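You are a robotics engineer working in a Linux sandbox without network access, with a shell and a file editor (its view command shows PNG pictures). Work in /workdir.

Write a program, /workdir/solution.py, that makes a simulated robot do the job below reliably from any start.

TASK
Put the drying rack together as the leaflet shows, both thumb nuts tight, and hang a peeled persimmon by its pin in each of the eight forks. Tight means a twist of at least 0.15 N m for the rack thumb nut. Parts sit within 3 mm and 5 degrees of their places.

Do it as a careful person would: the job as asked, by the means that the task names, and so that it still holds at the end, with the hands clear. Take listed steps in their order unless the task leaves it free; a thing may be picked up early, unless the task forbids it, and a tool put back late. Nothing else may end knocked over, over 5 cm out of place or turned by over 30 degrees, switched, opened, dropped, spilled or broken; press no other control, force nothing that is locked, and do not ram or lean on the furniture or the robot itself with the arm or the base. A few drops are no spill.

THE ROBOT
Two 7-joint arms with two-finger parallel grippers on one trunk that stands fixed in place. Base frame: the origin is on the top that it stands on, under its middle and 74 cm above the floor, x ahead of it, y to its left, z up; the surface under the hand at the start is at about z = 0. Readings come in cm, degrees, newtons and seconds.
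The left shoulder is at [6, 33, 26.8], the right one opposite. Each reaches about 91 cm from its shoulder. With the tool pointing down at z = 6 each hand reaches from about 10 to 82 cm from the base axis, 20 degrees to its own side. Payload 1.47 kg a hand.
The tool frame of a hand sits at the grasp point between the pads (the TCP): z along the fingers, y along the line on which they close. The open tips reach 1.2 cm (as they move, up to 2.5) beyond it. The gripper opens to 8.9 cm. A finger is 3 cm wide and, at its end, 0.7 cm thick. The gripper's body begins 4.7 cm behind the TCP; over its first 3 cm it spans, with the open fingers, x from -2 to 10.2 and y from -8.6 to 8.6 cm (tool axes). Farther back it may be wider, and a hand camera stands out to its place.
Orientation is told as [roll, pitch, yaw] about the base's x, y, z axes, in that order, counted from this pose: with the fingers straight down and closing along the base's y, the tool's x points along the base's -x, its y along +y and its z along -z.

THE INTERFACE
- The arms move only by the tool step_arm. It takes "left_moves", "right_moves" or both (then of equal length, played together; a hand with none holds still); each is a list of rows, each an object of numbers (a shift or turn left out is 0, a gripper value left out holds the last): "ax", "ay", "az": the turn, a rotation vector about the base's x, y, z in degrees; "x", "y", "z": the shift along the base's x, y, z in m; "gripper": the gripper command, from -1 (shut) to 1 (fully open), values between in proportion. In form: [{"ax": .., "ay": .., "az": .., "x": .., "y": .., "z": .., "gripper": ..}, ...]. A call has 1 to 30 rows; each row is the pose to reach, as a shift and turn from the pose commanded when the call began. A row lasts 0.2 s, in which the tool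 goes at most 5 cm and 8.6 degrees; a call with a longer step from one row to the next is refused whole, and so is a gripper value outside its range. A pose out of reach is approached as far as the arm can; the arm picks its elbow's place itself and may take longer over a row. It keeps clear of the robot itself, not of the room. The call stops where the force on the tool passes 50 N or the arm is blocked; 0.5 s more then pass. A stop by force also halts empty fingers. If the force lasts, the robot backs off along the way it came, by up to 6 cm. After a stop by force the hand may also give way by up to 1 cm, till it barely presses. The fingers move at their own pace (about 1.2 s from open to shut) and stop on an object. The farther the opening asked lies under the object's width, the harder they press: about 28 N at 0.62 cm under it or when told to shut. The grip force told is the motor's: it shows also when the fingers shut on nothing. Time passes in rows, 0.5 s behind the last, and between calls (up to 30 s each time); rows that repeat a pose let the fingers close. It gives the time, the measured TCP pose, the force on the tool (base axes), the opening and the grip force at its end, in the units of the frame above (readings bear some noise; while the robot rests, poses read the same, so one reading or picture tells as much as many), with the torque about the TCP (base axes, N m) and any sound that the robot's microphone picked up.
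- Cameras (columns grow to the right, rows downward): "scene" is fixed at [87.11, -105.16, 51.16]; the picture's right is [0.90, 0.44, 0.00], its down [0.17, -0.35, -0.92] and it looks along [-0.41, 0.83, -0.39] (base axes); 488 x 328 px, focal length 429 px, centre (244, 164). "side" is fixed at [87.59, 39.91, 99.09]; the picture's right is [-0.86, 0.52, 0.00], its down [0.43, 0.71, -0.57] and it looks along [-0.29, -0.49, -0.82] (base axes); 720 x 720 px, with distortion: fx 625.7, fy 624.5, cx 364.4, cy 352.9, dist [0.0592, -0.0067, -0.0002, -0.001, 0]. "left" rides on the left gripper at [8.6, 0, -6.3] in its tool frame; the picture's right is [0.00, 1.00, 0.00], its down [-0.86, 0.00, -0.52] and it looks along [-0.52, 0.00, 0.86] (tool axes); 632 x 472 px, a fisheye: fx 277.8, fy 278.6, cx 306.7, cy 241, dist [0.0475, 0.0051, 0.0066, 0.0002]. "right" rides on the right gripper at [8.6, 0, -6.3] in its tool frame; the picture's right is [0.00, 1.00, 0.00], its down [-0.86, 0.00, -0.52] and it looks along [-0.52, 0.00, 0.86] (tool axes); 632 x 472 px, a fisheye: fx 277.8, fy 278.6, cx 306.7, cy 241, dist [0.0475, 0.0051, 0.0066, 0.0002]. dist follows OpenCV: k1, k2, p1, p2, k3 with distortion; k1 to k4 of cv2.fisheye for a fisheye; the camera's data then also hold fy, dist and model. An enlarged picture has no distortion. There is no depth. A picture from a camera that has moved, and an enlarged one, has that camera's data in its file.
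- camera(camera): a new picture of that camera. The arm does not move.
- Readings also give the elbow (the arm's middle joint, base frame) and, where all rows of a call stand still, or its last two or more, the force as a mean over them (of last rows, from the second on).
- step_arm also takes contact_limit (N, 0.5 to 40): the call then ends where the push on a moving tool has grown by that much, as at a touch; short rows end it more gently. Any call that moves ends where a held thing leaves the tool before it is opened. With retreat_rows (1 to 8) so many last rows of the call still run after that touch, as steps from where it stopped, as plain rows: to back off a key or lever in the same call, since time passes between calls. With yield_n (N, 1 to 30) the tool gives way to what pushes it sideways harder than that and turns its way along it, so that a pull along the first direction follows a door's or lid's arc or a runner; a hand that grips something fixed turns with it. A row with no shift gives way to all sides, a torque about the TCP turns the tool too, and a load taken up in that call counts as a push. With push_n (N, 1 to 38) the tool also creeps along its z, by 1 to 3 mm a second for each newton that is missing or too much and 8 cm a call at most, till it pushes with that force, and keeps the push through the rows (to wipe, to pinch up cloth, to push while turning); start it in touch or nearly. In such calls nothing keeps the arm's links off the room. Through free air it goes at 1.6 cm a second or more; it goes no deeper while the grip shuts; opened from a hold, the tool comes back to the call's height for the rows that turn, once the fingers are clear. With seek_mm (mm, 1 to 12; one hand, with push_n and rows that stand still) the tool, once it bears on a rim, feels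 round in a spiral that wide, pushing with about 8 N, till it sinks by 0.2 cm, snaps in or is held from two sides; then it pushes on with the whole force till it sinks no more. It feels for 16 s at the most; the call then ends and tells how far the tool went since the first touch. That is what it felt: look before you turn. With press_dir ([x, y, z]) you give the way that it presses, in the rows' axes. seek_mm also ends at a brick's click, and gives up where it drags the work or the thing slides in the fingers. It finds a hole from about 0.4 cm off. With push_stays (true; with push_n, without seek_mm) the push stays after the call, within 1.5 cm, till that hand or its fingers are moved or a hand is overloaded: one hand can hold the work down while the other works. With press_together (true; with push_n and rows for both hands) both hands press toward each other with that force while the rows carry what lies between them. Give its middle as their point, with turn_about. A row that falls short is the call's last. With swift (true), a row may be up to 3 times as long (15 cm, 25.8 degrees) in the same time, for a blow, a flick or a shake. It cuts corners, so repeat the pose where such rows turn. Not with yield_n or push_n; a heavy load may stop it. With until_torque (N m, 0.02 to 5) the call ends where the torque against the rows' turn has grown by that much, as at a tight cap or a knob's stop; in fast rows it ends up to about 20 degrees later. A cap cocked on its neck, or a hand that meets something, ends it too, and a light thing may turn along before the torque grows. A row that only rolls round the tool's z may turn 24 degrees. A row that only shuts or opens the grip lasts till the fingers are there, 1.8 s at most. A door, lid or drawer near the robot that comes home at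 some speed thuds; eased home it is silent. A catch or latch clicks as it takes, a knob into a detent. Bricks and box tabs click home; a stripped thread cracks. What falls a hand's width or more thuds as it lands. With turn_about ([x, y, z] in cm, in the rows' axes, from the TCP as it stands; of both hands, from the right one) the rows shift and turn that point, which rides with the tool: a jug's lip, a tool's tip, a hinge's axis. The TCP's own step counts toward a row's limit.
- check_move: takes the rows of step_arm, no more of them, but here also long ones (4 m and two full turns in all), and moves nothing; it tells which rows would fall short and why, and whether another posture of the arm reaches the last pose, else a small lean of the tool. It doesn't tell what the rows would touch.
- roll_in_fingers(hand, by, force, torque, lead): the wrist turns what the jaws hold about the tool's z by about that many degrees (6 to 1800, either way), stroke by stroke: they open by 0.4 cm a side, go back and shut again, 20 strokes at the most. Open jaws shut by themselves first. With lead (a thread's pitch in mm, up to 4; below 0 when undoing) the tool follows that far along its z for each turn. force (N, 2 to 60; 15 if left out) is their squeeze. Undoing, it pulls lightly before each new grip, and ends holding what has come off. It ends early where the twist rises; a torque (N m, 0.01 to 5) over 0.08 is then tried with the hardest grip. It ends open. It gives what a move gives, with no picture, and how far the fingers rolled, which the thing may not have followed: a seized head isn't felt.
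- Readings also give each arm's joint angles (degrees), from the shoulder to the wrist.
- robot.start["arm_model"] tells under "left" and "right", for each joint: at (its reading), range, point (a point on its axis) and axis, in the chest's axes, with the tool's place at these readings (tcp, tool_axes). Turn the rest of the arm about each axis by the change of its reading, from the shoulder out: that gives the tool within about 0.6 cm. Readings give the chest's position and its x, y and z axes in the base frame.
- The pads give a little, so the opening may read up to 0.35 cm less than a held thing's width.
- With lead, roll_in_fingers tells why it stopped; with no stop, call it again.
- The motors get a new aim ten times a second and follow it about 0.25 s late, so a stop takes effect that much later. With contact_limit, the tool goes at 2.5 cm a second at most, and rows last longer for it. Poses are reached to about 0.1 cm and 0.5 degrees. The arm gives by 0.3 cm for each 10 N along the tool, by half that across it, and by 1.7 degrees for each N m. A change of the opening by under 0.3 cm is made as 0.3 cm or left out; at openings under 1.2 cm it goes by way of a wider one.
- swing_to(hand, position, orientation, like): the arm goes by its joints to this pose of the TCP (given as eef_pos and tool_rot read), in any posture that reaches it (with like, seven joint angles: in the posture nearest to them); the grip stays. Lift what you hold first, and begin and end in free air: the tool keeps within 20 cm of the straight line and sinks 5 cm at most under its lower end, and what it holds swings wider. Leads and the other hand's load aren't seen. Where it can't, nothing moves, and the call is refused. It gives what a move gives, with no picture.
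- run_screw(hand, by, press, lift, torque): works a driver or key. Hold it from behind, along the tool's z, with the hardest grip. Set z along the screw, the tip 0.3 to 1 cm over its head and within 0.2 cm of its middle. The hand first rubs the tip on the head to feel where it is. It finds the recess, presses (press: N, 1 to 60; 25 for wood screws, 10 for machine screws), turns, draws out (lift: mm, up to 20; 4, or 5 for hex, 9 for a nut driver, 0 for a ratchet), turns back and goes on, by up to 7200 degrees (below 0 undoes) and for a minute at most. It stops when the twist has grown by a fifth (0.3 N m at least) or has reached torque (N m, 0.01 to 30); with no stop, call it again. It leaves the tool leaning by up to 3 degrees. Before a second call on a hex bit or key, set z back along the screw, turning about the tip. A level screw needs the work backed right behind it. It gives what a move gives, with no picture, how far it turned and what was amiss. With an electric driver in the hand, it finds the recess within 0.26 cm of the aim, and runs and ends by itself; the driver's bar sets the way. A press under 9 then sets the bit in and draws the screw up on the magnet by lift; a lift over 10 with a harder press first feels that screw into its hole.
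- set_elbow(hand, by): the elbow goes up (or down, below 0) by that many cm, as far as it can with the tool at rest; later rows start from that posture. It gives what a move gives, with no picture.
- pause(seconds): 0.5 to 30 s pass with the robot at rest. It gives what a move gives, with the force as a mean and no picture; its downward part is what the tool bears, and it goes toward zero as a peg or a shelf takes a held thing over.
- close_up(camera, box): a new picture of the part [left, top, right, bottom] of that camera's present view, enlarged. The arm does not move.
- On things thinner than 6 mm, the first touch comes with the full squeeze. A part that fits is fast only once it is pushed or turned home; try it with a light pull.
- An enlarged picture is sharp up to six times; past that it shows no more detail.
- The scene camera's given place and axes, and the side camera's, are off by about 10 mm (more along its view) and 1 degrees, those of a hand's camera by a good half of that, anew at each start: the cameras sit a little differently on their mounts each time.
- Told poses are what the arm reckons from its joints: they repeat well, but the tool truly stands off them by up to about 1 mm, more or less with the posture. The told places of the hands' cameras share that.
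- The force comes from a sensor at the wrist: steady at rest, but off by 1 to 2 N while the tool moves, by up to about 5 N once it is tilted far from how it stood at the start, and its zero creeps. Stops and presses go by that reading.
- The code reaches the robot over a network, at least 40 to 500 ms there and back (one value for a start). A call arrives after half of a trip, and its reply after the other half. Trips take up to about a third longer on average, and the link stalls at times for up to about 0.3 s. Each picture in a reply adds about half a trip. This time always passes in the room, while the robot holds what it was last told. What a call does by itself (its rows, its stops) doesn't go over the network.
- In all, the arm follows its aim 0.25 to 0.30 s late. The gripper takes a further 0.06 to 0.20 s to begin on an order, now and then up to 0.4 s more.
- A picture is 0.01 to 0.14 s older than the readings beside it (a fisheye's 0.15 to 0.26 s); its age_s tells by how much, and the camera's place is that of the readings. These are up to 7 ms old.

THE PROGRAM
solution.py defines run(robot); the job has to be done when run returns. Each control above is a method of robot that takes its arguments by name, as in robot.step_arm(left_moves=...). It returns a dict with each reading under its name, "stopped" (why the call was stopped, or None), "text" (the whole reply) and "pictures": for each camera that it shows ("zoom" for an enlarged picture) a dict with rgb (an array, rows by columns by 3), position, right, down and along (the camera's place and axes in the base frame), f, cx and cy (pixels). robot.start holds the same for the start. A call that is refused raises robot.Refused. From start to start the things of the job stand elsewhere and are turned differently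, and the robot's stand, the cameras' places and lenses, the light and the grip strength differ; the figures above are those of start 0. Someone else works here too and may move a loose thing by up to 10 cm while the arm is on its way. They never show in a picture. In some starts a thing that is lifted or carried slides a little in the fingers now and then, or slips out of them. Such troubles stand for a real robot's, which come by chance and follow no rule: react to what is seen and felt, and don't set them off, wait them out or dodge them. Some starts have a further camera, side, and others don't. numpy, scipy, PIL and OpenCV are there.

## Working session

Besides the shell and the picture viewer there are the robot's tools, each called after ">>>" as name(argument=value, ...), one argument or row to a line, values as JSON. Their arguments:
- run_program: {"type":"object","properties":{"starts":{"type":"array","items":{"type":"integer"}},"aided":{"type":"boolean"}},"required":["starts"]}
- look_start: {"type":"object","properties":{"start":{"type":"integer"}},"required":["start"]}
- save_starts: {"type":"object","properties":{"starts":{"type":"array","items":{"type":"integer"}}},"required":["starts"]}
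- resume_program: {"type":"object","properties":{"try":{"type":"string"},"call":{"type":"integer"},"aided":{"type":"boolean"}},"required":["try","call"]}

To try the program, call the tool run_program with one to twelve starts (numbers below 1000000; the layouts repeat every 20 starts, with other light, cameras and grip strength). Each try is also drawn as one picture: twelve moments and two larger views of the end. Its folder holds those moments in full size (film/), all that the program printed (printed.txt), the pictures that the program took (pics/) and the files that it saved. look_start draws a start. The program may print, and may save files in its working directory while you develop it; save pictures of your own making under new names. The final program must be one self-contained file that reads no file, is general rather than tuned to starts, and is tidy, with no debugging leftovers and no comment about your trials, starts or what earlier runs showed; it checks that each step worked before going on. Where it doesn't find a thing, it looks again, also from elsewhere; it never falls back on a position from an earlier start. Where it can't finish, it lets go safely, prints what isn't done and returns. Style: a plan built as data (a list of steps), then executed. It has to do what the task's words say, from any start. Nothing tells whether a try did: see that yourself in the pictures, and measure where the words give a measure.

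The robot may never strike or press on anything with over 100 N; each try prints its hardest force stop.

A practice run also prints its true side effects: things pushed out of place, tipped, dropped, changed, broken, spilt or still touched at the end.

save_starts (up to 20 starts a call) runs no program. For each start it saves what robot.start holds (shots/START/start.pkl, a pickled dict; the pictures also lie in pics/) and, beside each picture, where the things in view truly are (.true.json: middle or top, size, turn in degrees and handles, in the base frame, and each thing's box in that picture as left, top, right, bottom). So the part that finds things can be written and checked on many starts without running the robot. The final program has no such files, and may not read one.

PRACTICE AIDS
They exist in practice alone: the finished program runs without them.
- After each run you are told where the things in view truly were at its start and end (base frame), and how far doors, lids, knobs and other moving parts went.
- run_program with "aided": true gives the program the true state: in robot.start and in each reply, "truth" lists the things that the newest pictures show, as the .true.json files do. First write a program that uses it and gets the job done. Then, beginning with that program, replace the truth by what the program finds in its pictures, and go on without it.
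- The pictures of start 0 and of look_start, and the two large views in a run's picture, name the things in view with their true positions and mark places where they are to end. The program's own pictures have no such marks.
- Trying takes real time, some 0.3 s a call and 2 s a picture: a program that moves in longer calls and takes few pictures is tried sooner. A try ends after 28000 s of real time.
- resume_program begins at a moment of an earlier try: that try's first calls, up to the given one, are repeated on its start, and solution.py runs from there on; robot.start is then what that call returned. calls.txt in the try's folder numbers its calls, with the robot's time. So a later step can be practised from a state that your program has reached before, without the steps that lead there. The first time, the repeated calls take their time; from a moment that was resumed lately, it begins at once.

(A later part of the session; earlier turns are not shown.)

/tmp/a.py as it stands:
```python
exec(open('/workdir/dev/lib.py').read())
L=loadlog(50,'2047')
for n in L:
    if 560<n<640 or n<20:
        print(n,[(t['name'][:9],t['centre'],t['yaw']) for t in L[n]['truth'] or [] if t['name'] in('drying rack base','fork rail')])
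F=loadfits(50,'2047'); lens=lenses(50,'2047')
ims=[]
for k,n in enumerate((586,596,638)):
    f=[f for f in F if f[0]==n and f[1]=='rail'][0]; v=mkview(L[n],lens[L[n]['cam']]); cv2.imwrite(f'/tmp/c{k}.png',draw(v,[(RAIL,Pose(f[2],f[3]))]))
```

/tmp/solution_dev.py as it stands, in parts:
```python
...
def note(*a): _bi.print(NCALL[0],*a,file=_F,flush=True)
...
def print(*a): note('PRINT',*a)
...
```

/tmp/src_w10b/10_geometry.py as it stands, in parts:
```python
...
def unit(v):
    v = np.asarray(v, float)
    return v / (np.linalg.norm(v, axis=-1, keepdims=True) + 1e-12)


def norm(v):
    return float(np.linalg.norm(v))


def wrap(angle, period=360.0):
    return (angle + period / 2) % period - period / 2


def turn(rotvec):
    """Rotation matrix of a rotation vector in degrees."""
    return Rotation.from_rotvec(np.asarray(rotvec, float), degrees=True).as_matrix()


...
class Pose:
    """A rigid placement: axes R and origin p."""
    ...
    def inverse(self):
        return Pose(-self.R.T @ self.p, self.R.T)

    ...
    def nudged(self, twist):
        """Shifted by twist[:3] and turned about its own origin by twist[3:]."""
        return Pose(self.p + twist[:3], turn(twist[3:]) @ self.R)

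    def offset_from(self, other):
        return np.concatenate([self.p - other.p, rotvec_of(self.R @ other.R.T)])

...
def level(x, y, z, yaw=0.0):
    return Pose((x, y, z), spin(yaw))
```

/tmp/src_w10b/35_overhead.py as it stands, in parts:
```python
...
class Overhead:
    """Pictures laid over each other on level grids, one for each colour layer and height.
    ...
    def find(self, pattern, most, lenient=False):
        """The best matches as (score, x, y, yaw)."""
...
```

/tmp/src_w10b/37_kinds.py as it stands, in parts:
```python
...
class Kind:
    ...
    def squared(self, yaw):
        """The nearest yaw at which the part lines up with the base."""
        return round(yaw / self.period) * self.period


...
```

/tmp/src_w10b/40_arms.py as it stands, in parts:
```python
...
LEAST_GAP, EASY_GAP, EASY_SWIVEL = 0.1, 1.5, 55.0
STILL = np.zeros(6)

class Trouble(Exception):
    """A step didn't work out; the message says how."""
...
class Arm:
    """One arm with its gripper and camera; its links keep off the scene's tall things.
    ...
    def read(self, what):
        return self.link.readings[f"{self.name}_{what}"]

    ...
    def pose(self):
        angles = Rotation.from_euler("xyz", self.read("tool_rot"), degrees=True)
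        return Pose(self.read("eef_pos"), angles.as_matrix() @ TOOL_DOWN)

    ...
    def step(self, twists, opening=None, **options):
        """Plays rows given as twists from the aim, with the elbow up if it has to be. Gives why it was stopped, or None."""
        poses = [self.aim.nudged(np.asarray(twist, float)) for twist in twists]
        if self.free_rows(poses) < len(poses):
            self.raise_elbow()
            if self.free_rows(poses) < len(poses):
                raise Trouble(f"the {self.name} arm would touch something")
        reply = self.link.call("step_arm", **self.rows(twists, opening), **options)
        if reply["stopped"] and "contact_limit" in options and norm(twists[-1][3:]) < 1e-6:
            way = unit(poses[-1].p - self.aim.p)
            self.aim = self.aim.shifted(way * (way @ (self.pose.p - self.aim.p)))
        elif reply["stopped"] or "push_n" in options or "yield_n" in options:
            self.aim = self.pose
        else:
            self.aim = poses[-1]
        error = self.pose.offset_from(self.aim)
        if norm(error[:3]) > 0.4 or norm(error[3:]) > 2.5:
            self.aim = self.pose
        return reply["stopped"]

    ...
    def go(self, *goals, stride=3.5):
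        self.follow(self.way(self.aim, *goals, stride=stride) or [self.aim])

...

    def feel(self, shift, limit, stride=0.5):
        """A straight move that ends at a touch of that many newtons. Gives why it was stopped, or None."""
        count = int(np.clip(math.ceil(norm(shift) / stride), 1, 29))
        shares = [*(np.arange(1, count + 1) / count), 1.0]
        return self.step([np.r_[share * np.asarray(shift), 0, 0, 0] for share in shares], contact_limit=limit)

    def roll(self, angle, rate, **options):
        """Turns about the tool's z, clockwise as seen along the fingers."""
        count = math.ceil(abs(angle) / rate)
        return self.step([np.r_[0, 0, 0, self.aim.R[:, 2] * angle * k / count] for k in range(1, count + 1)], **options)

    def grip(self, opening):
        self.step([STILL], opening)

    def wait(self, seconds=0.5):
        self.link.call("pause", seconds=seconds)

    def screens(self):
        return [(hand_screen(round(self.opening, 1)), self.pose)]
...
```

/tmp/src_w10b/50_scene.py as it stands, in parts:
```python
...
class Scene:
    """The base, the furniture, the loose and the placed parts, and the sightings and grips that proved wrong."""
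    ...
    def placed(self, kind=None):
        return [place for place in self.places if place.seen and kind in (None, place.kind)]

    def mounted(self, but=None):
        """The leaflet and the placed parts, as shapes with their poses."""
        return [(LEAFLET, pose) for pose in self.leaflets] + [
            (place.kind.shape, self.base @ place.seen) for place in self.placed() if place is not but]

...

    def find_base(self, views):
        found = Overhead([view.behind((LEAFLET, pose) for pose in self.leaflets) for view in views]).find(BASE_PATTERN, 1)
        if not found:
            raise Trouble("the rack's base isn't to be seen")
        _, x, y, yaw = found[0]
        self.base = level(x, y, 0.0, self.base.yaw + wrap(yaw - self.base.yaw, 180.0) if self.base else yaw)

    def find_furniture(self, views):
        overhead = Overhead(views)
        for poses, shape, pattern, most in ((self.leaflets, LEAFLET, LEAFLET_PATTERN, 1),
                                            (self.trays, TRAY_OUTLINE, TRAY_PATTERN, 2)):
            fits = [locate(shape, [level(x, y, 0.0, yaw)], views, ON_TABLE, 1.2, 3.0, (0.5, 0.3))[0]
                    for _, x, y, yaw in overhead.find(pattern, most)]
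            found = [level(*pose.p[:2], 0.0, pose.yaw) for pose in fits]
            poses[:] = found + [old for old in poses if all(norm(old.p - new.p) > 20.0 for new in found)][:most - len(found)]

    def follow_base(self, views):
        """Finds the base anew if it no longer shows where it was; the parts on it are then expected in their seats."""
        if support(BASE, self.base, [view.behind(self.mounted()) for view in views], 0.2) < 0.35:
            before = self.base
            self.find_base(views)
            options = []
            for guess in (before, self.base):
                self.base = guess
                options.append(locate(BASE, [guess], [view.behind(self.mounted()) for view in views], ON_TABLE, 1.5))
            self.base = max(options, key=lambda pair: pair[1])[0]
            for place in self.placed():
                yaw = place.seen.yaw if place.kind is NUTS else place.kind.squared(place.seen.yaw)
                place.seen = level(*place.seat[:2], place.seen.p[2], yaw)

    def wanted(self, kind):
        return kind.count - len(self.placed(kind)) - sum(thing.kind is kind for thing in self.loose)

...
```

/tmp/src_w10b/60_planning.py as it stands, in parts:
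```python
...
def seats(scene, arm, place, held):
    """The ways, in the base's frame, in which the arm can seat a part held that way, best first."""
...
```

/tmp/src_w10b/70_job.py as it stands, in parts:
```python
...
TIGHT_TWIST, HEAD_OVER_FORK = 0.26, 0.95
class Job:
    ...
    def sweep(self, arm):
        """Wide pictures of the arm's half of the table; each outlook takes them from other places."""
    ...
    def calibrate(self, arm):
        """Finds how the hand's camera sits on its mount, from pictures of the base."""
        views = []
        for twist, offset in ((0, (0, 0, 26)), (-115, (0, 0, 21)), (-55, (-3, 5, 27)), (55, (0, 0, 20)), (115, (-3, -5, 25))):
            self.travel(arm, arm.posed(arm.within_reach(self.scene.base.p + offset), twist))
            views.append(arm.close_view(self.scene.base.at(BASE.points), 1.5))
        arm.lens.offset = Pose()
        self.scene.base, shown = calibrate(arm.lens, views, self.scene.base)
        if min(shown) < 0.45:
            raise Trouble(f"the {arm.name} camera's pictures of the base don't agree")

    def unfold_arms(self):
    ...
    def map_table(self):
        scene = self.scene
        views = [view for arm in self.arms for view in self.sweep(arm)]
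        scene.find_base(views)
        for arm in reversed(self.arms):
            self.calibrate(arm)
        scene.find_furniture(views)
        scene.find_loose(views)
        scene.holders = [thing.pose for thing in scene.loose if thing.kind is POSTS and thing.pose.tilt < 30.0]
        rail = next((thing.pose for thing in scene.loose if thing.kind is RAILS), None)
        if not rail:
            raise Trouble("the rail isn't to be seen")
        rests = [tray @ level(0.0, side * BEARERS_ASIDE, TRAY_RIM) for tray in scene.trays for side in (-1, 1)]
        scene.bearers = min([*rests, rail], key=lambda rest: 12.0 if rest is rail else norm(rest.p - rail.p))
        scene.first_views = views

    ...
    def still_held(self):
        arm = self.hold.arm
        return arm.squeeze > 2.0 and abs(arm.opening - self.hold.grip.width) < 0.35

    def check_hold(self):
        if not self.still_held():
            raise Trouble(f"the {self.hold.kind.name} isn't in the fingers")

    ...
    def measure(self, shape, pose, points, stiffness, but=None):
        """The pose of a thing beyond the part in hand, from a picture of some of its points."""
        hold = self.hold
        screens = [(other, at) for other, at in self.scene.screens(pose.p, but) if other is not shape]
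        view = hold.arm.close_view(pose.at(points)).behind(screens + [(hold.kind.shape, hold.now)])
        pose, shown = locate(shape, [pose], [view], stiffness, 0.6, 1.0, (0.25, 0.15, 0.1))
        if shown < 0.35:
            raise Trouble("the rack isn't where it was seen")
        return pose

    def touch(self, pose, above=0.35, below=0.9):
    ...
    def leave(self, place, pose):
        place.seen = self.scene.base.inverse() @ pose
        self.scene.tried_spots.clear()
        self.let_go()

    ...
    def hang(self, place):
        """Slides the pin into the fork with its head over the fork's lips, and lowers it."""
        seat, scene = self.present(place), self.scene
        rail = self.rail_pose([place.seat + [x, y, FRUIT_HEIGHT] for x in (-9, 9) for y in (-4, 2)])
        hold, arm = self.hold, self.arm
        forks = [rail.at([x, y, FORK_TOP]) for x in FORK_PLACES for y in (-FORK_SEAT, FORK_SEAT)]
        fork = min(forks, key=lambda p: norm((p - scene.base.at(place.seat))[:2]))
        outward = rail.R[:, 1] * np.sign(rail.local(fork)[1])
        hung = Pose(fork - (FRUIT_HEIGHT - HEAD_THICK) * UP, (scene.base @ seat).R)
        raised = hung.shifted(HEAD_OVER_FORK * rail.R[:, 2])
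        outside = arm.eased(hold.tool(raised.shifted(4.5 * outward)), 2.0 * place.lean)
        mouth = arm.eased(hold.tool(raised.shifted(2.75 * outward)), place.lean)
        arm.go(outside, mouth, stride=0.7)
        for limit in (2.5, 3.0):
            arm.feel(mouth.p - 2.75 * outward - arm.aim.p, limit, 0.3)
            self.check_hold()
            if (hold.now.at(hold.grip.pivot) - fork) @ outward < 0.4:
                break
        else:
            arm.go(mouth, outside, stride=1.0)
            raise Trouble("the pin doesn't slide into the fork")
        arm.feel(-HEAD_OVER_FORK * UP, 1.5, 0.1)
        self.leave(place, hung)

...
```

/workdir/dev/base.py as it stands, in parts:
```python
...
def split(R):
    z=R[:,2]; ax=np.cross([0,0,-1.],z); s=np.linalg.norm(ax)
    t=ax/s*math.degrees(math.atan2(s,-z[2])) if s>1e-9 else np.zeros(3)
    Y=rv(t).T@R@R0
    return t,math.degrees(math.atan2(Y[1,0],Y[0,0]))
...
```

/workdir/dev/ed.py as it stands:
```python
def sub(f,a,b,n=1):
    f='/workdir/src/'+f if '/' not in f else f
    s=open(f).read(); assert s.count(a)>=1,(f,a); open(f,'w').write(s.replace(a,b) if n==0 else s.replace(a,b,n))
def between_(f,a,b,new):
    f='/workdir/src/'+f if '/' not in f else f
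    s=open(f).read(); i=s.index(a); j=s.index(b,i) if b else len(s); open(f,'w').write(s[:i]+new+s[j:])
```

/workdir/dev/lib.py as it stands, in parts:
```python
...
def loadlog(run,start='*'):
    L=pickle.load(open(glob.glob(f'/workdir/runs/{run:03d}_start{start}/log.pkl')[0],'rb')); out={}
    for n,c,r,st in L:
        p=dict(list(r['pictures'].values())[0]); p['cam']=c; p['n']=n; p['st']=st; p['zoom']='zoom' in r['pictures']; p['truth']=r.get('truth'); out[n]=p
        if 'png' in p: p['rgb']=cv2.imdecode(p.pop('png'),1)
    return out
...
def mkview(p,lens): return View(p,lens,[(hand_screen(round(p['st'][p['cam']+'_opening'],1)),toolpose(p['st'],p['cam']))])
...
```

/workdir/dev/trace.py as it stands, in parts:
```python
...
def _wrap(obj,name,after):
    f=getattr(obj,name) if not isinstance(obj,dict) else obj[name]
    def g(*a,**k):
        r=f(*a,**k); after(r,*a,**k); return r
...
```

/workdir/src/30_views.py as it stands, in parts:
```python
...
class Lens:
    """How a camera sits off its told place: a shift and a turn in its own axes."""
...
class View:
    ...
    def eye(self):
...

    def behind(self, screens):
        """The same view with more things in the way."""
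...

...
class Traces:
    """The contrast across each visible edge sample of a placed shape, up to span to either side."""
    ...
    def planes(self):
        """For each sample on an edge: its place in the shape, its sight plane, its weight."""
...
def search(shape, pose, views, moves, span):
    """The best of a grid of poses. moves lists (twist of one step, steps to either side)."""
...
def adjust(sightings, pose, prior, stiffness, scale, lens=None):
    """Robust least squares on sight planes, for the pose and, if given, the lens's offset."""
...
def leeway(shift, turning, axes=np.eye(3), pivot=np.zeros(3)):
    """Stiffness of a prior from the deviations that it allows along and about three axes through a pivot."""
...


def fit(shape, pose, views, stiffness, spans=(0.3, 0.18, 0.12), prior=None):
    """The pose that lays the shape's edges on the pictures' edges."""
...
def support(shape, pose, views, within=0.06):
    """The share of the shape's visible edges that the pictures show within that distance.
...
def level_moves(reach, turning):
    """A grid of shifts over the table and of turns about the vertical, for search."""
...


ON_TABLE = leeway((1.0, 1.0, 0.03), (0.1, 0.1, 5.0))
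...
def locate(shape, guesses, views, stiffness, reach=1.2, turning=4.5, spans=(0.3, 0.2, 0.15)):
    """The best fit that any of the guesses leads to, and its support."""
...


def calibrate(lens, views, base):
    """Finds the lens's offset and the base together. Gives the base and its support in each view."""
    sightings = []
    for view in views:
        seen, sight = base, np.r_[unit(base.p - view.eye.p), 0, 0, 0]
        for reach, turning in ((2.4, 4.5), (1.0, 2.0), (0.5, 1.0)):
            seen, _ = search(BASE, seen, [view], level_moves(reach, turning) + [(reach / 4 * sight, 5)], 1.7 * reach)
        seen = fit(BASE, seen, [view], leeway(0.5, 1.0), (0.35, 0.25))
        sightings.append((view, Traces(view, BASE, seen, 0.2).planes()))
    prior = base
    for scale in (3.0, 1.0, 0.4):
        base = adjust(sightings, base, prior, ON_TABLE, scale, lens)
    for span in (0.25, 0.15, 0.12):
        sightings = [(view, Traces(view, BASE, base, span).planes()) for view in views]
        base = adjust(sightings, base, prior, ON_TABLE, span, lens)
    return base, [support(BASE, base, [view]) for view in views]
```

```bash
cd /workdir; for k in rail base; do echo $k; cat runs/0[34][0-9]_start*/log.txt runs/050*/log.txt 2>/dev/null | grep -A1 "in hand" | grep "locate $k" | sed 's/.*sup \([0-9.]*\).*/\1/' | sort -n | awk '{a[NR]=$1}END{print NR; for(i=1;i<=25;i++) printf "%s ",a[i]; print "median",a[int(NR/2)]}'; done; echo; grep -h -B1 "locate base" runs/04[0-9]*/log.txt runs/050*/log.txt | grep -v "in hand" | awk '/locate base/{n[$1]++; l[$1]=l[$1] "\n" $0} END{for(k in n) if(n[k]>1) print l[k]}' | cut -c1-120 | head -60; cat src/35_overhead.py
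```

```text
rail
451
0.36 0.58 0.60 0.60 0.60 0.60 0.60 0.61 0.61 0.61 0.61 0.61 0.61 0.61 0.61 0.61 0.62 0.62 0.62 0.62 0.62 0.62 0.62 0.62 0.62 median 0.69
base
156
0.52 0.54 0.55 0.56 0.56 0.57 0.57 0.57 0.57 0.58 0.58 0.58 0.58 0.58 0.58 0.58 0.58 0.58 0.58 0.58 0.58 0.59 0.59 0.59 0.59 median 0.62


59 locate base [49.72 -7.7  -0.  ] y81.6 t0.2 sup 0.62 moved [ 0.01  0.02 -0.01]
59 locate base [48.23 -6.73  0.01] y90.5 t0.1 sup 0.61 moved [-0.01  0.02  0.01]
59 locate base [54.57 -5.09  0.01] y14.0 t0.1 sup 0.62 moved [ 0.01 -0.    0.  ]
59 locate base [53.96 -8.28 -0.02] y90.4 t0.1 sup 0.61 moved [ 0.02  0.03 -0.01]
59 locate base [ 52.57 -19.21  -0.  ] y176.7 t0.2 sup 0.65 moved [ 0.01 -0.04  0.  ]
59 locate base [56.99 -7.55  0.01] y139.5 t0.1 sup 0.61 moved [-0.15 -0.05  0.01]
59 locate base [57.12 -7.49 -0.  ] y139.2 t0.0 sup 0.62 moved [-0.03  0.02  0.  ]
59 locate base [57.14 -7.58  0.01] y139.8 t0.1 sup 0.58 moved [-0.07 -0.07  0.  ]
59 locate base [54.04 -8.31 -0.01] y90.5 t0.1 sup 0.58 moved [ 0.02 -0.   -0.01]
59 locate base [ 52.52 -19.2   -0.  ] y176.4 t0.2 sup 0.63 moved [ 0.01 -0.   -0.  ]
59 locate base [49.85 -7.76 -0.01] y81.7 t0.1 sup 0.63 moved [-0.01 -0.   -0.  ]
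59 locate base [51.46 -7.19  0.  ] y163.7 t0.0 sup 0.61 moved [ 0.01 -0.01  0.  ]
59 locate base [51.05 -5.51 -0.  ] y5.2 t0.0 sup 0.58 moved [ 0.05 -0.07 -0.  ]
59 locate base [57.23 -7.59  0.  ] y139.4 t0.1 sup 0.60 moved [-0.02 -0.    0.  ]

60 locate base [53.8  -7.73  0.  ] y171.3 t0.1 sup 0.62 moved [ 0.01 -0.    0.  ]
60 locate base [ 52.76 -13.25  -0.  ] y161.3 t0.0 sup 0.62 moved [-0.02 -0.01 -0.  ]
60 locate base [51.7  -4.56 -0.01] y176.4 t0.2 sup 0.61 moved [-0.03  0.   -0.  ]
60 locate base [52.82 -4.41 -0.  ] y165.2 t0.1 sup 0.63 moved [-0.    0.01  0.  ]
60 locate base [53.74 -7.75  0.01] y171.2 t0.1 sup 0.63 moved [-0.    0.06  0.01]

61 locate base [55.69 -8.57  0.  ] y88.8 t0.1 sup 0.59 moved [0.02 0.01 0.01]
61 locate base [48.24 -6.82 -0.  ] y90.5 t0.1 sup 0.58 moved [-0.01  0.02 -0.  ]
61 locate base [49.66 -9.19  0.  ] y89.5 t0.1 sup 0.58 moved [ 0.03 -0.01  0.  ]

62 locate base [51.76 -4.51 -0.01] y176.1 t0.1 sup 0.60 moved [-0.02  0.04 -0.01]
62 locate base [53.71 -7.74 -0.  ] y171.5 t0.1 sup 0.57 moved [ 0.01 -0.   -0.  ]
62 locate base [49.18 -7.44 -0.  ] y87.4 t0.0 sup 0.56 moved [-0.01  0.01 -0.  ]
62 locate base [55.72 -8.45 -0.  ] y88.7 t0.1 sup 0.58 moved [ 0.03  0.01 -0.  ]

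82 locate base [48.22 -6.74  0.02] y90.5 t0.1 sup 0.63 moved [-0.01 -0.01  0.  ]
82 locate base [54.54 -5.02  0.01] y14.0 t0.1 sup 0.64 moved [-0.03  0.07  0.  ]
82 locate base [53.89 -8.28 -0.02] y90.5 t0.1 sup 0.64 moved [-0.07  0.   -0.  ]
82 locate base [ 52.59 -19.1    0.  ] y176.6 t0.2 sup 0.62 moved [0.02 0.11 0.01]
82 locate base [57.13 -7.49  0.02] y139.4 t0.2 sup 0.63 moved [0.13 0.07 0.01]
82 locate base [57.12 -7.52  0.01] y139.1 t0.1 sup 0.62 moved [ 0.01 -0.04  0.01]
82 locate base [57.24 -7.47  0.01] y139.7 t0.2 sup 0.62 moved [0.11 0.11 0.01]
82 locate base [54.01 -8.32 -0.01] y90.6 t0.1 sup 0.59 moved [-0.03 -0.   -0.  ]
82 locate base [51.46 -7.14 -0.  ] y163.8 t0.1 sup 0.62 moved [ 0.01  0.05 -0.  ]
82 locate base [57.23 -7.59  0.01] y139.2 t0.1 sup 0.61 moved [0.   0.   0.01]

83 locate base [49.68 -7.69  0.  ] y81.6 t0.2 sup 0.67 moved [-0.04  0.01  0.01]
83 locate base [ 52.76 -13.22   0.  ] y161.4 t0.1 sup 0.60 moved [0.   0.04 0.01]
83 locate base [49.84 -7.78 -0.  ] y81.7 t0.1 sup 0.65 moved [-0.01 -0.02  0.01]
83 locate base [52.84 -4.42  0.01] y165.2 t0.1 sup 0.60 moved [ 0.02 -0.01  0.01]

84 locate base [55.65 -8.56  0.  ] y88.7 t0.1 sup 0.63 moved [-0.05  0.01 -0.  ]
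84 locate base [48.26 -6.83 -0.01] y90.6 t0.1 sup 0.59 moved [ 0.01 -0.   -0.  ]
84 locate base [49.61 -9.17  0.01] y89.5 t0.1 sup 0.61 moved [-0.05  0.02  0.  ]

85 locate base [53.79 -7.74  0.01] y171.3 t0.1 sup 0.59 moved [-0.01 -0.01  0.01]
85 locate base [ 52.54 -19.18   0.  ] y176.4 t0.2 sup 0.62 moved [0.03 0.02 0.  ]
85 locate base [51.74 -4.56 -0.01] y176.4 t0.2 sup 0.59 moved [0.04 0.   0.  ]
85 locate base [53.75 -7.79  0.02] y171.1 t0.1 sup 0.61 moved [ 0.02 -0.05  0.01]

87 locate base [51.78 -4.57 -0.  ] y176.1 t0.1 sup 0.58 moved [ 0.02 -0.06  0.  ]
87 locate base [55.65 -8.47 -0.01] y88.7 t0.0 sup 0.61 moved [-0.06 -0.02 -0.  ]

106 locate base [57.22 -7.52  0.02] y139.5 t0.2 sup 0.69 moved [ 0.09 -0.03 -0.01]
# ------------------------------------------------------ finding things by colour

AREA, WIDE_AREA, CELL = (16.0, 78.0, -70.0, 48.0), (10.0, 80.0, -76.0, 60.0), 0.4


def ramp(value, low, high):
    return np.clip((value - low) / (high - low), 0.0, 1.0)


def colour_layers(view):
    """Soft colour classes from ratios of the channels, which exposure leaves alone."""
    logs = np.log(view.smooth(0.7)[0] + 8.0)
    red, yellow = logs[..., 0] - logs[..., 1], logs[..., 1] - logs[..., 2]
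    warmth = red + yellow
    return {
        "orange": ramp(yellow, 0.55, 0.75) * ramp(red, 0.12, 0.28),
        "red": ramp(red - yellow, 0.15, 0.35) * ramp(yellow, -0.12, -0.03),
        "green": ramp(-red, 0.1, 0.35) * ramp(yellow, 0.0, 0.15),
        "wood": ramp(warmth, 0.42, 0.7) * ramp(-yellow, -0.85, -0.65) * ramp(yellow - 0.5 * red, 0.0, 0.12)
        * ramp(red - 0.5 * yellow, -0.08, 0.04),
        "pale": ramp(-warmth, -0.3, -0.18) * ramp(logs.mean(-1) - np.median(logs), -0.2, 0.1),
        "warm": np.clip(warmth, -0.1, 0.7),
        "light": logs.mean(-1),
    }


@dataclass
class Pattern:
    """Patches (colour layer, height, outlines, weight) whose weighted means add up where a thing lies."""

    patches: list
    yaws: range
    least: float
    apart: float


class Overhead:
    """Pictures laid over each other on level grids, one for each colour layer and height.

    A lift raises all heights. With earlier pictures, only what is new since then counts.
    """

    def __init__(self, views, lift=0.0, area=AREA, earlier=None):
        self.views, self.lift = views, lift
        self.earlier = earlier and Overhead(earlier, lift, area)
        self.layers = [colour_layers(view) for view in views]
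        self.open = [view.uncovered() for view in views]
        self.grid = np.stack(np.meshgrid(np.arange(*area[:2], CELL), np.arange(*area[2:], CELL), indexing="ij"), -1)
        self.slices = {}

    def sights(self, points):
        """For each view: where the points lie in its picture, and how well it sees them."""
        for view, uncovered in zip(self.views, self.open):
            pixels = view.project(points).astype(np.float32)
            steep = np.clip(unit(view.eye.p - points)[..., 2], 0.0, 1.0)
            yield pixels, cv2.remap(uncovered, pixels, None, cv2.INTER_LINEAR) * steep ** 3 * (steep > 0.5)

    def sees(self, points):
        return bool((sum(weight for _, weight in self.sights(points[None])) > 0.25).all())

    def slice(self, layer, z):
        if z not in self.slices:
            self.slices[z] = list(self.sights(np.dstack([self.grid, np.full(self.grid.shape[:2], z + self.lift)])))
        total = sum(weight for _, weight in self.slices[z])
        summed = sum(weight * cv2.remap(layers[layer], pixels, None, cv2.INTER_LINEAR)
                     for layers, (pixels, weight) in zip(self.layers, self.slices[z]))
        image = summed / np.maximum(total, 1e-3)
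        if self.earlier:
            image = np.maximum(image - self.earlier.slice(layer, z)[0], 0.0)
        return np.float32(image), np.float32(total > 0.02)

    def mean_under(self, image, seen, outlines, yaw):
        """The mean of the image under the turned outlines, and the share of them that is seen."""
        corners = [outline @ spin(yaw)[:2, :2].T / CELL for outline in outlines]
        half = math.ceil(max(np.abs(c).max() for c in corners)) + 1
        fine = np.zeros((3 * (2 * half + 1),) * 2, np.uint8)
        cv2.fillPoly(fine, [np.int32(np.rint(3 * (c[:, ::-1] + half) + 1)) for c in corners], 255)
        kernel = cv2.resize(np.float32(fine), (2 * half + 1,) * 2, interpolation=cv2.INTER_AREA)
        total, share = (cv2.filter2D(a, -1, kernel / kernel.sum(), borderType=cv2.BORDER_CONSTANT) for a in (image * seen, seen))
        return total / np.maximum(share, 1e-3), share

    def find(self, pattern, most, lenient=False):
        """The best matches as (score, x, y, yaw)."""
        slices = [self.slice(layer, z) for layer, z, _, _ in pattern.patches]
        scores = []
        for yaw in pattern.yaws:
            means, shares = zip(*(self.mean_under(*pair, patch[2], yaw) for pair, patch in zip(slices, pattern.patches)))
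            score = sum(patch[3] * mean for patch, mean in zip(pattern.patches, means))
            scores.append(score * ramp(np.min(shares, 0), 0.25, 0.6))
        best, which = np.max(scores, 0), np.argmax(scores, 0)
        found = []
        while len(found) < most and best.max() > pattern.least * (0.4 if lenient else 1.0):
            cell = np.unravel_index(best.argmax(), best.shape)
            found.append((float(best[cell]), *self.grid[cell], pattern.yaws[which[cell]]))
            best[np.linalg.norm(self.grid - self.grid[cell], axis=-1) < pattern.apart] = 0.0
        return found


def disc(radius):
    return [ring(radius, 16)]


def band(inner, outer):
    return [ring(outer, 16), ring(inner, 16)]


def frame(x, y, width):
    return [oblong(-x - width, x + width, -y - width, y + width), oblong(-x, x, -y, y)]


def leaflet_strip(z):
    """The patches for the sheet at that height: pale along it, and not beside it."""
    y = leaflet_front(z)
    return [("pale", z, [oblong(-20.5, 20.5, y - 0.4, y + 0.8)], 0.33),
            ("pale", z, [oblong(x, x + 2.5, y - 1.0, y + 1.0) for x in (-24.0, 21.5)], -0.17)]


BASE_PATTERN = Pattern([("warm", 2.0, mirrored(-12.6, 12.6, 2.9, 6.4), -1.0),
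                        ("warm", 2.0, [oblong(-13.6, 13.6, -2.0, 2.0)], 0.5),
                        ("warm", 2.0, frame(13.2, 7.0, 1.0), 0.5)], range(0, 180, 3), 0.2, 12.0)
TRAY_PATTERN = Pattern([("light", 1.0, frame(14.4, 11.4, 1.4), -1.0),
                        ("light", 1.0, frame(16.3, 13.3, 1.4), 1.0)], range(0, 180, 3), 0.3, 20.0)
LEAFLET_PATTERN = Pattern([("pale", 0.0, [oblong(-20.5, 20.5, -12.0, -10.4)], -0.5),
                           *leaflet_strip(1.5), *leaflet_strip(5.0), *leaflet_strip(9.0)], range(30, 150, 3), 0.4, 20.0)
RAIL_PATTERN = Pattern([("green", 1.6, [o + [x, 0] for x in FORK_PLACES for o in mirrored(-0.9, 0.9, 1.6, 5.6)], 1.0),
                        ("green", 1.6, [oblong(x - 2.4, x + 2.4, -6, 6) for x in (-8, 0, 8)], -1.0)], range(0, 180, 3), 0.3, 12.0)
STANDING_POST_PATTERN = Pattern([patch for z in (3.0, 5.0, 7.5, 10.0) for patch in
                                 (("wood", z, disc(0.8), 0.25), ("wood", z, band(1.7, 2.6), -0.25))], range(1), 0.15, 3.0)
LYING_POST_PATTERN = Pattern([("wood", 1.6, [oblong(-5, 5, -0.8, 0.8)], 1.0),
                              ("wood", 1.6, frame(5.8, 1.5, 0.8), -1.0)], range(0, 180, 6), 0.25, 4.0)
NUT_PATTERN = Pattern([("red", 1.6, disc(1.2), 1.0), ("red", 1.6, band(2.0, 3.0), -1.0)], range(1), 0.3, 2.4)
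FRUIT_PATTERN = Pattern([("orange", 2.6, band(1.0, 2.4), 1.0), ("orange", 2.6, band(3.1, 3.9), -0.6)], range(1), 0.35, 4.4)
```

```bash
cd /workdir; cat > /tmp/e.py <<'E'
exec(open('/workdir/dev/ed.py').read())
between_('30_views.py','def calibrate(lens, views, base):','    for span in (0.25, 0.15, 0.12):','''def calibrate(lens, views, base):
    """Finds the lens's offset and the base together. Gives the base and its support in each view."""
    fits = []
    for view in views:
        seen, sight = base, np.r_[unit(base.p - view.eye.p), 0, 0, 0]
        for reach, turning in ((4.0, 6.0), (2.0, 3.5), (1.0, 2.0), (0.5, 1.0)):
            seen, _ = search(BASE, seen, [view], level_moves(reach, turning) + [(min(reach / 4, 0.7) * sight, 5)], 1.7 * reach)
        fits.append((view, fit(BASE, seen, [view], leeway(0.5, 1.0), (0.35, 0.25))))
    shown = [support(BASE, seen, [view]) for view, seen in fits]
    sightings = [(view, Traces(view, BASE, seen, 0.2).planes())
                 for (view, seen), share in zip(fits, shown) if share >= 0.75 * max(shown)]
    prior = base
    for scale in (6.0, 3.0, 1.0, 0.4):
        base = adjust(sightings, base, prior, ON_TABLE, scale, lens)
''')
sub('50_scene.py','''        found = Overhead([view.behind((LEAFLET, pose) for pose in self.leaflets) for view in views]).find(BASE_PATTERN, 1)
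        if not found:''','''        overhead = Overhead([view.behind((LEAFLET, pose) for pose in self.leaflets) for view in views])
        if not (found := overhead.find(BASE_PATTERN, 1, lenient=True)):''')
E
python3 /tmp/e.py; cat dev/ed.py; tail -22 src/30_views.py
python3 /tmp/a.py 2>/dev/null >/dev/null; cat > /tmp/cs.py <<'E'
exec(open('/workdir/dev/lib.py').read())
import time
rng=np.random.default_rng(int(sys.argv[1])); bad=0; N=0; T=0
for st in sys.argv[2:]:
    L=loadlog(50,st); ns=list(L)
    wide=[n for n in ns if not L[n]['zoom']][:6]; close=[n for n in ns if L[n]['zoom']][:10]
    true={'left':Lens(),'right':Lens()}
    s=Scene([]); s.find_base([mkview(L[n],true[L[n]['cam']]) for n in wide])
    ref={}
    for grp in (close[:5],close[5:]):
        c=L[grp[0]]['cam']
        if c in ref or len({L[n]['cam'] for n in grp})>1: continue
        b,sh=calibrate(true[c],[mkview(L[n],true[c]) for n in grp],s.base); ref[c]=(grp,b)
        if min(sh)<0.55: print('REF BAD',st,c,sh)
    for k in range(5):
        lens={'left':Lens(),'right':Lens()}; err={c:rng.normal(size=6)*[.8,.8,1.6,.9,.9,.9] for c in lens}
        def mv(n):
            c=L[n]['cam']; v=mkview(L[n],lens[c]); v.told=v.told@true[c].offset@Pose(err[c][:3],turn(err[c][3:])).inverse(); return v
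        s=Scene([])
        try: s.find_base([mv(n) for n in wide])
        except Trouble: print(st,'no base',err); continue
        for c,(grp,b0) in ref.items():
            start=s.base; t=time.time()
            b,sh=calibrate(lens[c],[mv(n) for n in grp],s.base); N+=1; T+=time.time()-t
            ok=min(sh)>0.55 and norm(b.p-b0.p)<0.15
            if not ok: bad+=1; print(st,c,'err',err[c],'start',start.p-b0.p,round(start.yaw-b0.yaw,1),'->',b.p-b0.p,np.round(sh,2),lens[c].offset.offset_from(Pose())-err[c])
            else: s.base=b
print(bad,N,T/N)
E
python3 /tmp/cs.py 1 2040 2041 2042 2043 2044 2045 > /tmp/o1 & python3 /tmp/cs.py 2 2046 2047 2048 2049 2050 2051 > /tmp/o2; wait; cat /tmp/o1 /tmp/o2
```

```text
def sub(f,a,b,n=1):
    f='/workdir/src/'+f if '/' not in f else f
    s=open(f).read(); assert s.count(a)>=1,(f,a); open(f,'w').write(s.replace(a,b) if n==0 else s.replace(a,b,n))
def between_(f,a,b,new):
    f='/workdir/src/'+f if '/' not in f else f
    s=open(f).read(); i=s.index(a); j=s.index(b,i) if b else len(s); open(f,'w').write(s[:i]+new+s[j:])


def calibrate(lens, views, base):
    """Finds the lens's offset and the base together. Gives the base and its support in each view."""
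    fits = []
    for view in views:
        seen, sight = base, np.r_[unit(base.p - view.eye.p), 0, 0, 0]
        for reach, turning in ((4.0, 6.0), (2.0, 3.5), (1.0, 2.0), (0.5, 1.0)):
            seen, _ = search(BASE, seen, [view], level_moves(reach, turning) + [(min(reach / 4, 0.7) * sight, 5)], 1.7 * reach)
        fits.append((view, fit(BASE, seen, [view], leeway(0.5, 1.0), (0.35, 0.25))))
    shown = [support(BASE, seen, [view]) for view, seen in fits]
    sightings = [(view, Traces(view, BASE, seen, 0.2).planes())
                 for (view, seen), share in zip(fits, shown) if share >= 0.75 * max(shown)]
    prior = base
    for scale in (6.0, 3.0, 1.0, 0.4):
        base = adjust(sightings, base, prior, ON_TABLE, scale, lens)
    for span in (0.25, 0.15, 0.12):
        sightings = [(view, Traces(view, BASE, base, span).planes()) for view in views]
        base = adjust(sightings, base, prior, ON_TABLE, span, lens)
    return base, [support(BASE, base, [view]) for view in views]


2042 left err [ 1.219 -1.22  -3.946  0.555  2.293 -0.901] start [ 1.004 -2.276  0.003] 0.5 -> [-1.072 -2.364 -0.001] [0.04 0.04 0.19 0.01 0.73] [ 0.258  2.433  1.492  0.624 -1.629  1.76 ]
1 60 2.9440996289253234
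2049 left err [-0.143 -0.568  0.905  1.763  0.184 -1.009] start [  5.675 -29.482   0.002] -52.9 -> [  7.218 -30.598   0.002] [0.29 0.32 0.   0.26 0.31] [-1.578 -1.066 -1.793 -2.553  2.011  1.785]
2049 right err [ 1.157 -1.503  0.805 -0.524  0.838 -0.765] start [  5.55  -29.612  -0.002] -52.3 -> [  2.007 -30.227  -0.001] [0.24 0.45 0.32 0.14 0.25] [ 0.225  1.064 -0.617  0.762 -0.289  0.251]
2 55 3.041951886090365
```

```bash
cd /workdir; cat > /tmp/a.py <<'E'
exec(open('/workdir/dev/lib.py').read())
for d in sorted(glob.glob('runs/04[359]_start*/log.pkl')+glob.glob('runs/050_start*/log.pkl'))[int(sys.argv[1])::2]:
    run,st=d.split('/')[1].split('_start')
    L=loadlog(int(run),st); wide=[n for n in L if not L[n]['zoom']][:6]
    lens={'left':Lens(),'right':Lens()}; V=[mkview(L[n],lens[L[n]['cam']]) for n in wide]
    out=[]
    for W in (V,V[:3],V[3:]):
        out.append(' '.join(f'{s:.2f}@{x:.0f},{y:.0f}' for s,x,y,_ in Overhead(W).find(BASE_PATTERN,2,True)))
    print(run,st,' | '.join(out))
E
python3 /tmp/a.py 0 > /tmp/o1 & python3 /tmp/a.py 1 > /tmp/o2; wait; cat /tmp/o1 /tmp/o2 | sort; cat src/80_plan.py
```

```text
043 2000 0.41@49,-8 0.24@51,4 | 0.46@49,-8 0.27@51,4 | 0.45@50,-7 0.25@47,-19
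043 2001 0.40@49,-6 0.21@48,-18 | 0.41@49,-6 0.21@48,6 | 0.46@48,-6 0.27@48,-18
043 2002 0.36@52,-4 0.19@56,28 | 0.40@52,-4 0.25@52,29 | 0.44@52,-5 0.26@54,-38
043 2004 0.44@53,-4 0.23@64,-8 | 0.44@53,-4 0.25@52,28 | 0.44@53,-4 0.22@65,-8
043 2006 0.44@56,-9 0.25@55,-21 | 0.43@56,-9 0.25@52,26 | 0.46@56,-8 0.30@55,-20
043 2008 0.41@54,-8 0.22@56,27 | 0.43@54,-7 0.27@55,28 | 0.45@54,-8 0.25@63,-39
043 2010 0.37@54,-5 0.21@53,28 | 0.44@54,-5 0.24@52,27 | 0.41@55,-4 0.21@67,-1
043 2013 0.39@53,-14 0.20@64,-17 | 0.41@53,-13 0.24@52,22 | 0.44@53,-14 0.29@55,-51
043 2015 0.41@54,-8 0.25@54,-20 | 0.44@54,-7 0.26@54,5 | 0.48@54,-9 0.29@54,-21
043 2017 0.42@53,-20 0.21@65,-21 | 0.42@53,-20 0.23@52,17 | 0.43@52,-20 0.25@63,-48
045 2009 0.44@57,-7 0.21@48,1 | 0.43@57,-7 0.25@52,28 | 0.45@57,-7 0.21@66,-15
049 2009 0.44@57,-7 0.21@48,1 | 0.43@57,-7 0.25@52,28 | 0.45@57,-7 0.21@66,-15
049 2028 0.32@54,-7 0.20@56,27 | 0.42@54,-6 0.27@56,29 | 0.45@54,-8 0.24@54,-38
049 2029 0.45@57,-8 0.21@52,27 | 0.44@57,-8 0.26@52,28 | 0.47@57,-8 0.23@51,-38
049 2033 0.44@54,-14 0.22@65,-17 | 0.46@54,-14 0.24@53,22 | 0.43@53,-13 0.21@53,22
049 2035 0.45@54,-8 0.25@54,-20 | 0.44@54,-8 0.24@54,4 | 0.47@54,-8 0.29@54,-20
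049 2037 0.35@53,-20 0.20@56,17 | 0.44@53,-20 0.24@52,18 | 0.43@53,-21 0.22@56,16
050 2040 0.46@50,-8 0.25@52,4 | 0.45@50,-8 0.24@52,4 | 0.48@50,-7 0.26@47,-19
050 2041 0.44@48,-6 0.23@48,-18 | 0.44@48,-6 0.25@52,28 | 0.47@48,-7 0.28@48,-19
050 2042 0.35@52,-4 0.21@52,28 | 0.40@52,-4 0.25@52,28 | 0.39@52,-4 0.28@54,-34
050 2043 0.42@51,-8 0.22@63,-11 | 0.42@52,-8 0.24@52,27 | 0.44@51,-8 0.22@62,-11
050 2044 0.41@53,-5 0.21@65,-8 | 0.41@54,-5 0.25@53,26 | 0.42@52,-5 0.28@55,-38
050 2045 0.40@49,-7 0.24@64,-38 | 0.44@49,-8 0.25@64,-38 | 0.47@48,-7 0.32@54,-34
050 2046 0.44@56,-9 0.24@55,-21 | 0.45@56,-9 0.25@52,25 | 0.46@56,-9 0.29@54,-21
050 2047 0.39@52,-6 0.20@64,-4 | 0.43@52,-6 0.24@55,29 | 0.37@51,-6 0.24@54,-39
050 2048 0.42@54,-8 0.21@56,27 | 0.43@53,-8 0.26@55,27 | 0.45@54,-8 0.27@63,-39
050 2049 0.35@58,-8 0.18@52,27 | 0.40@58,-7 0.26@53,28 | 0.44@58,-8 0.25@52,-38
050 2050 0.32@55,-5 0.17@67,-2 | 0.43@55,-5 0.24@52,27 | 0.27@54,-4 0.16@27,4
050 2051 0.47@50,-10 0.22@49,-22 | 0.47@50,-9 0.25@52,26 | 0.49@49,-10 0.26@48,-22
# ------------------------------------------------------------------ the plan

@dataclass
class Step:
    """One step of the plan. The steps after a vital one can't be done without it."""

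    text: str
    action: object
    arguments: tuple = ()
    vital: bool = True
    attempts: int = 14


ENDING = [Step("setting down what is in hand", Job.empty_hand, attempts=3), Step("clearing the hands", Job.retire, attempts=3)]


def rack_places():
    ends = list(zip(("first", "second"), (-POST_PITCH, POST_PITCH)))
    hanging = RAIL_SEAT + FORK_TOP - (FRUIT_HEIGHT - HEAD_THICK)
    return ([Place(f"the {name} socket", POSTS, vec(x, 0, BASE_TOP), 4.6 * UP) for name, x in ends]
            + [Place("the posts", RAILS, vec(0, 0, RAIL_SEAT), 4.3 * UP)]
            + [Place(f"the {name} stud", NUTS, vec(x, 0, RAIL_SEAT + RAIL_THICK), 2.6 * UP) for name, x in ends]
            + [Place(f"fork {number}", FRUITS, vec(x, side * FORK_SEAT, hanging), vec(0, side * 5.5, 1.8), 8.0)
               for number, (side, x) in enumerate(itertools.product((-1, 1), FORK_PLACES), 1)])


def make_plan(places):
    plan = [Step("unfolding the arms", Job.unfold_arms, attempts=3),
            Step("mapping the table", Job.map_table, attempts=4),
            Step("counting the parts", Job.count_parts, vital=False, attempts=3)]
    actions = {POSTS: (Job.mount, Job.set_post), RAILS: (Job.mount, Job.lay_rail),
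               NUTS: (Job.tighten, Job.start_nut), FRUITS: (Job.mount, Job.hang)}
    for place in places:
        action, put = actions[place.kind]
        plan.append(Step(f"the {place.kind.name} at {place.name}", action, (place, put), vital=place.kind is not FRUITS))
    forks = [place for place in places if place.kind is FRUITS]
    return plan + [Step(f"a last look at {fork.name}", Job.mount, (fork, Job.hang), vital=False, attempts=4) for fork in forks]


def carry_out(job, step):
    """Tries the step, and again after each trouble. Gives whether it worked."""
    for failures in range(step.attempts):
        try:
            if failures:
                job.recover(failures)
            step.action(job, *step.arguments)
            return True
        except Trouble as trouble:
            print(f"{step.text}: {trouble}")
    return False


def run(robot):
    places = rack_places()
    job = Job(robot, places)
    for step in make_plan(places):
        if not carry_out(job, step) and step.vital:
            break
    for step in ENDING:
        carry_out(job, step)
    undone = [place for place in places if not (place.tight if place.kind is NUTS else place.seen)]
    for kind, group in itertools.groupby(undone, lambda place: place.kind):
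        print(f"Not done: the {kind.name} at {', '.join(place.name for place in group)}.")
    if not undone:
        print("The rack is built and all eight persimmons hang in it.")
```

```bash
cd /workdir; cat > /tmp/e.py <<'E'
exec(open('/workdir/dev/ed.py').read())
between_('50_scene.py','    def find_base(self, views):','    def find_furniture','''    def find_base(self, *batches):
        """Takes the best match in any batch of views for the base."""
        sheets = [(LEAFLET, pose) for pose in self.leaflets]
        found = [match for views in batches for match in Overhead([view.behind(sheets) for view in views]).find(BASE_PATTERN, 1)]
        if not found:
            raise Trouble("the rack's base isn't to be seen")
        _, x, y, yaw = max(found)
        self.base = level(x, y, 0.0, self.base.yaw + wrap(yaw - self.base.yaw, 180.0) if self.base else yaw)

''')
between_('50_scene.py','    def follow_base(self, views):','    def wanted','''    def base_support(self, views, within=0.06):
        return support(BASE, self.base, [view.behind(self.mounted()) for view in views], within)

    def follow_base(self, views):
        """Finds the base anew if it shows clearly better elsewhere; the parts on it are then expected in their seats."""
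        if self.base_support(views, 0.2) > 0.35:
            return
        before = self.base
        options = [(before, self.base_support(views) + 0.06)]
        self.find_base(views)
        for self.base in (self.base, before):
            options.append(locate(BASE, [self.base], [view.behind(self.mounted()) for view in views], ON_TABLE, 1.5))
        self.base = max(options, key=lambda pair: pair[1])[0]
        for place in self.placed() if self.base is not before else ():
            yaw = place.seen.yaw if place.kind is NUTS else place.kind.squared(place.seen.yaw)
            place.seen = level(*place.seat[:2], place.seen.p[2], yaw)

''')
sub('50_scene.py','''        for self.base in (self.base, before):
            options.append(locate(BASE, [self.base], [view''','''        for guess in (self.base, before):
            self.base = guess
            options.append(locate(BASE, [guess], [view''')
sub('70_job.py','''        views = [view for arm in self.arms for view in self.sweep(arm)]
        scene.find_base(views)
        for arm in reversed''','''        sweeps = [self.sweep(arm) for arm in self.arms]
        views = sum(sweeps, [])
        scene.find_base(*sweeps)
        for arm in reversed''')
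sub('70_job.py','''        if min(shown) < 0.45:
            raise''','''        if min(shown) < 0.45:
            arm.lens.offset = Pose()
            raise''')
sub('70_job.py','''        pose, shown = locate(shape, [pose], [view], stiffness, 0.6, 1.0, (0.25, 0.15, 0.1))
        if shown < 0.35:
            raise Trouble("the rack isn't where it was seen")
        return pose
''','''        for reach, turning in ((0.6, 1.0), (1.4, 3.0)):
            found, shown = locate(shape, [pose], [view], stiffness, reach, turning, (0.25, 0.15, 0.1))
            if shown > 0.42:
                return found
        raise Trouble("the rack isn't where it was seen")
''')
sub('40_arms.py','''        error = self.pose.offset_from(self.aim)
        if norm(error[:3]) > 0.4 or norm(error[3:]) > 2.5:
''','''        error = self.pose.offset_from(self.aim)
        at_ease = not options and norm(self.force) < 5.0 and (len(poses) < 2 or norm(poses[-1].offset_from(poses[-2])) < 1e-6)
        if norm(error[:3]) > (0.17 if at_ease else 0.4) or norm(error[3:]) > 2.5:
''')
sub('40_arms.py','''    def roll(self, angle, rate''','''    def creep(self, shift, limit, stride):
        """Like feel, for a light grip, which a touch stop may tighten: the force is read after each short step."""
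        count, zero = math.ceil(norm(shift) / stride), self.force
        for _ in range(count):
            self.step(3 * [np.r_[shift / count, 0, 0, 0]])
            if (zero - self.force) @ unit(shift) > limit:
                return "it met something"

    def roll(self, angle, rate''')
E
python3 /tmp/e.py; grep -n "\.feel(" src/*.py; sed -i 's/s.find_base(\[mv(n) for n in wide\])/s.find_base([mv(n) for n in wide[:3]],[mv(n) for n in wide[3:]])/' /tmp/cs.py;  python3 /tmp/cs.py 1 2040 2041 2042 2043 2044 2045 > /tmp/o1 & python3 /tmp/cs.py 2 2046 2047 2048 2049 2050 2051 > /tmp/o2; wait; cat /tmp/o1 /tmp/o2
```

```text
src/70_job.py:156:        if arm.feel(grasp.tool.p - arm.aim.p, 4.0, 0.4):
src/70_job.py:242:        hold.arm.feel(-2.0 * UP, 2.5, 0.15)
src/70_job.py:325:        arm.feel(-(above + below) * UP, 3.0, 0.1)
src/70_job.py:386:        self.arm.feel(-depth * UP, 4.0, 0.2)
src/70_job.py:429:        if arm.feel(home.p - arm.aim.p, 4.0, 0.4):
src/70_job.py:462:            arm.feel(mouth.p - 2.75 * outward - arm.aim.p, limit, 0.3)
src/70_job.py:469:        arm.feel(-HEAD_OVER_FORK * UP, 1.5, 0.1)
src/70_job.py:512:            arm.feel(out.p - arm.aim.p, 8.0)
src/70_job.py:534:            self.arm.feel(-self.hold.now.p[2] * UP, 3.0)
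0 60 3.0455272634824118
0 55 3.1445886785333808
```

```bash
cd /workdir; cat > /tmp/e.py <<'E'
exec(open('/workdir/dev/ed.py').read())
between_('40_arms.py','    def feel(self, shift','    def roll(self, angle','''    def feel(self, shift, limit, stride=0.5):
        """A straight move that ends at a touch of that many newtons. Gives whether it met something."""
        count = int(np.clip(math.ceil(norm(shift) / stride), 1, 29))
        if LEAST_SQUEEZE < self.squeeze < LIGHT_SQUEEZE:
            return self.creep(shift / count, count, limit)
        shares = [*(np.arange(1, count + 1) / count), 1.0]
        return bool(self.step([np.r_[share * shift, 0, 0, 0] for share in shares], contact_limit=limit))

    def creep(self, shift, count, limit):
        """Reads the force after each short step, since a touch stop may tighten a light grip."""
        zero = self.force
        for _ in range(count):
            self.step(3 * [np.r_[shift, 0, 0, 0]])
            if (zero - self.force) @ unit(shift) > limit:
                return True
        return False

''')
sub('40_arms.py','STILL = np.zeros(6)','LEAST_SQUEEZE, LIGHT_SQUEEZE = 2.0, 12.0\nSTILL = np.zeros(6)')
sub('70_job.py','arm.squeeze > 2.0 and','arm.squeeze > LEAST_SQUEEZE and')
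between_('70_job.py','        for limit in (2.5, 3.0):','        self.leave(place, hung)','''        arm.feel(-2.75 * outward, 2.5, 0.3)
        self.check_hold()
        if (hold.now.at(hold.grip.pivot) - fork) @ outward > 0.4:
            arm.go(mouth, outside, stride=1.0)
            raise Trouble("the pin doesn't slide into the fork")
        arm.feel(-HEAD_OVER_FORK * UP, 1.5, 0.12)
''')
E
python3 /tmp/e.py; cat >> dev/trace.py <<'E'
_stp5=Arm.step
def _stp6(a,twists,*x,**k):
    want=a.aim.nudged(np.asarray(twists[-1],float)); r=_stp5(a,twists,*x,**k)
    if not r and not k and norm(a.pose.p-want.p)>0.13: note('RESYNC' if norm(a.aim.p-want.p)>1e-6 else 'off',a.name,a.pose.p-want.p,len(twists),a.force)
    return r
Arm.step=_stp6
_wrap(Arm,'creep',lambda r,a,s,c,l: note('creep',r,a.force,a.opening,a.squeeze))
E
dev/mk.sh dev/trace.py; python3 dev/unused.py
```

```text
unused ['_', '_TI', 'fixed', 'truth']
_og ['j', 't']
2575 lines; over 130: 19 over 140 16 over 120 79
```

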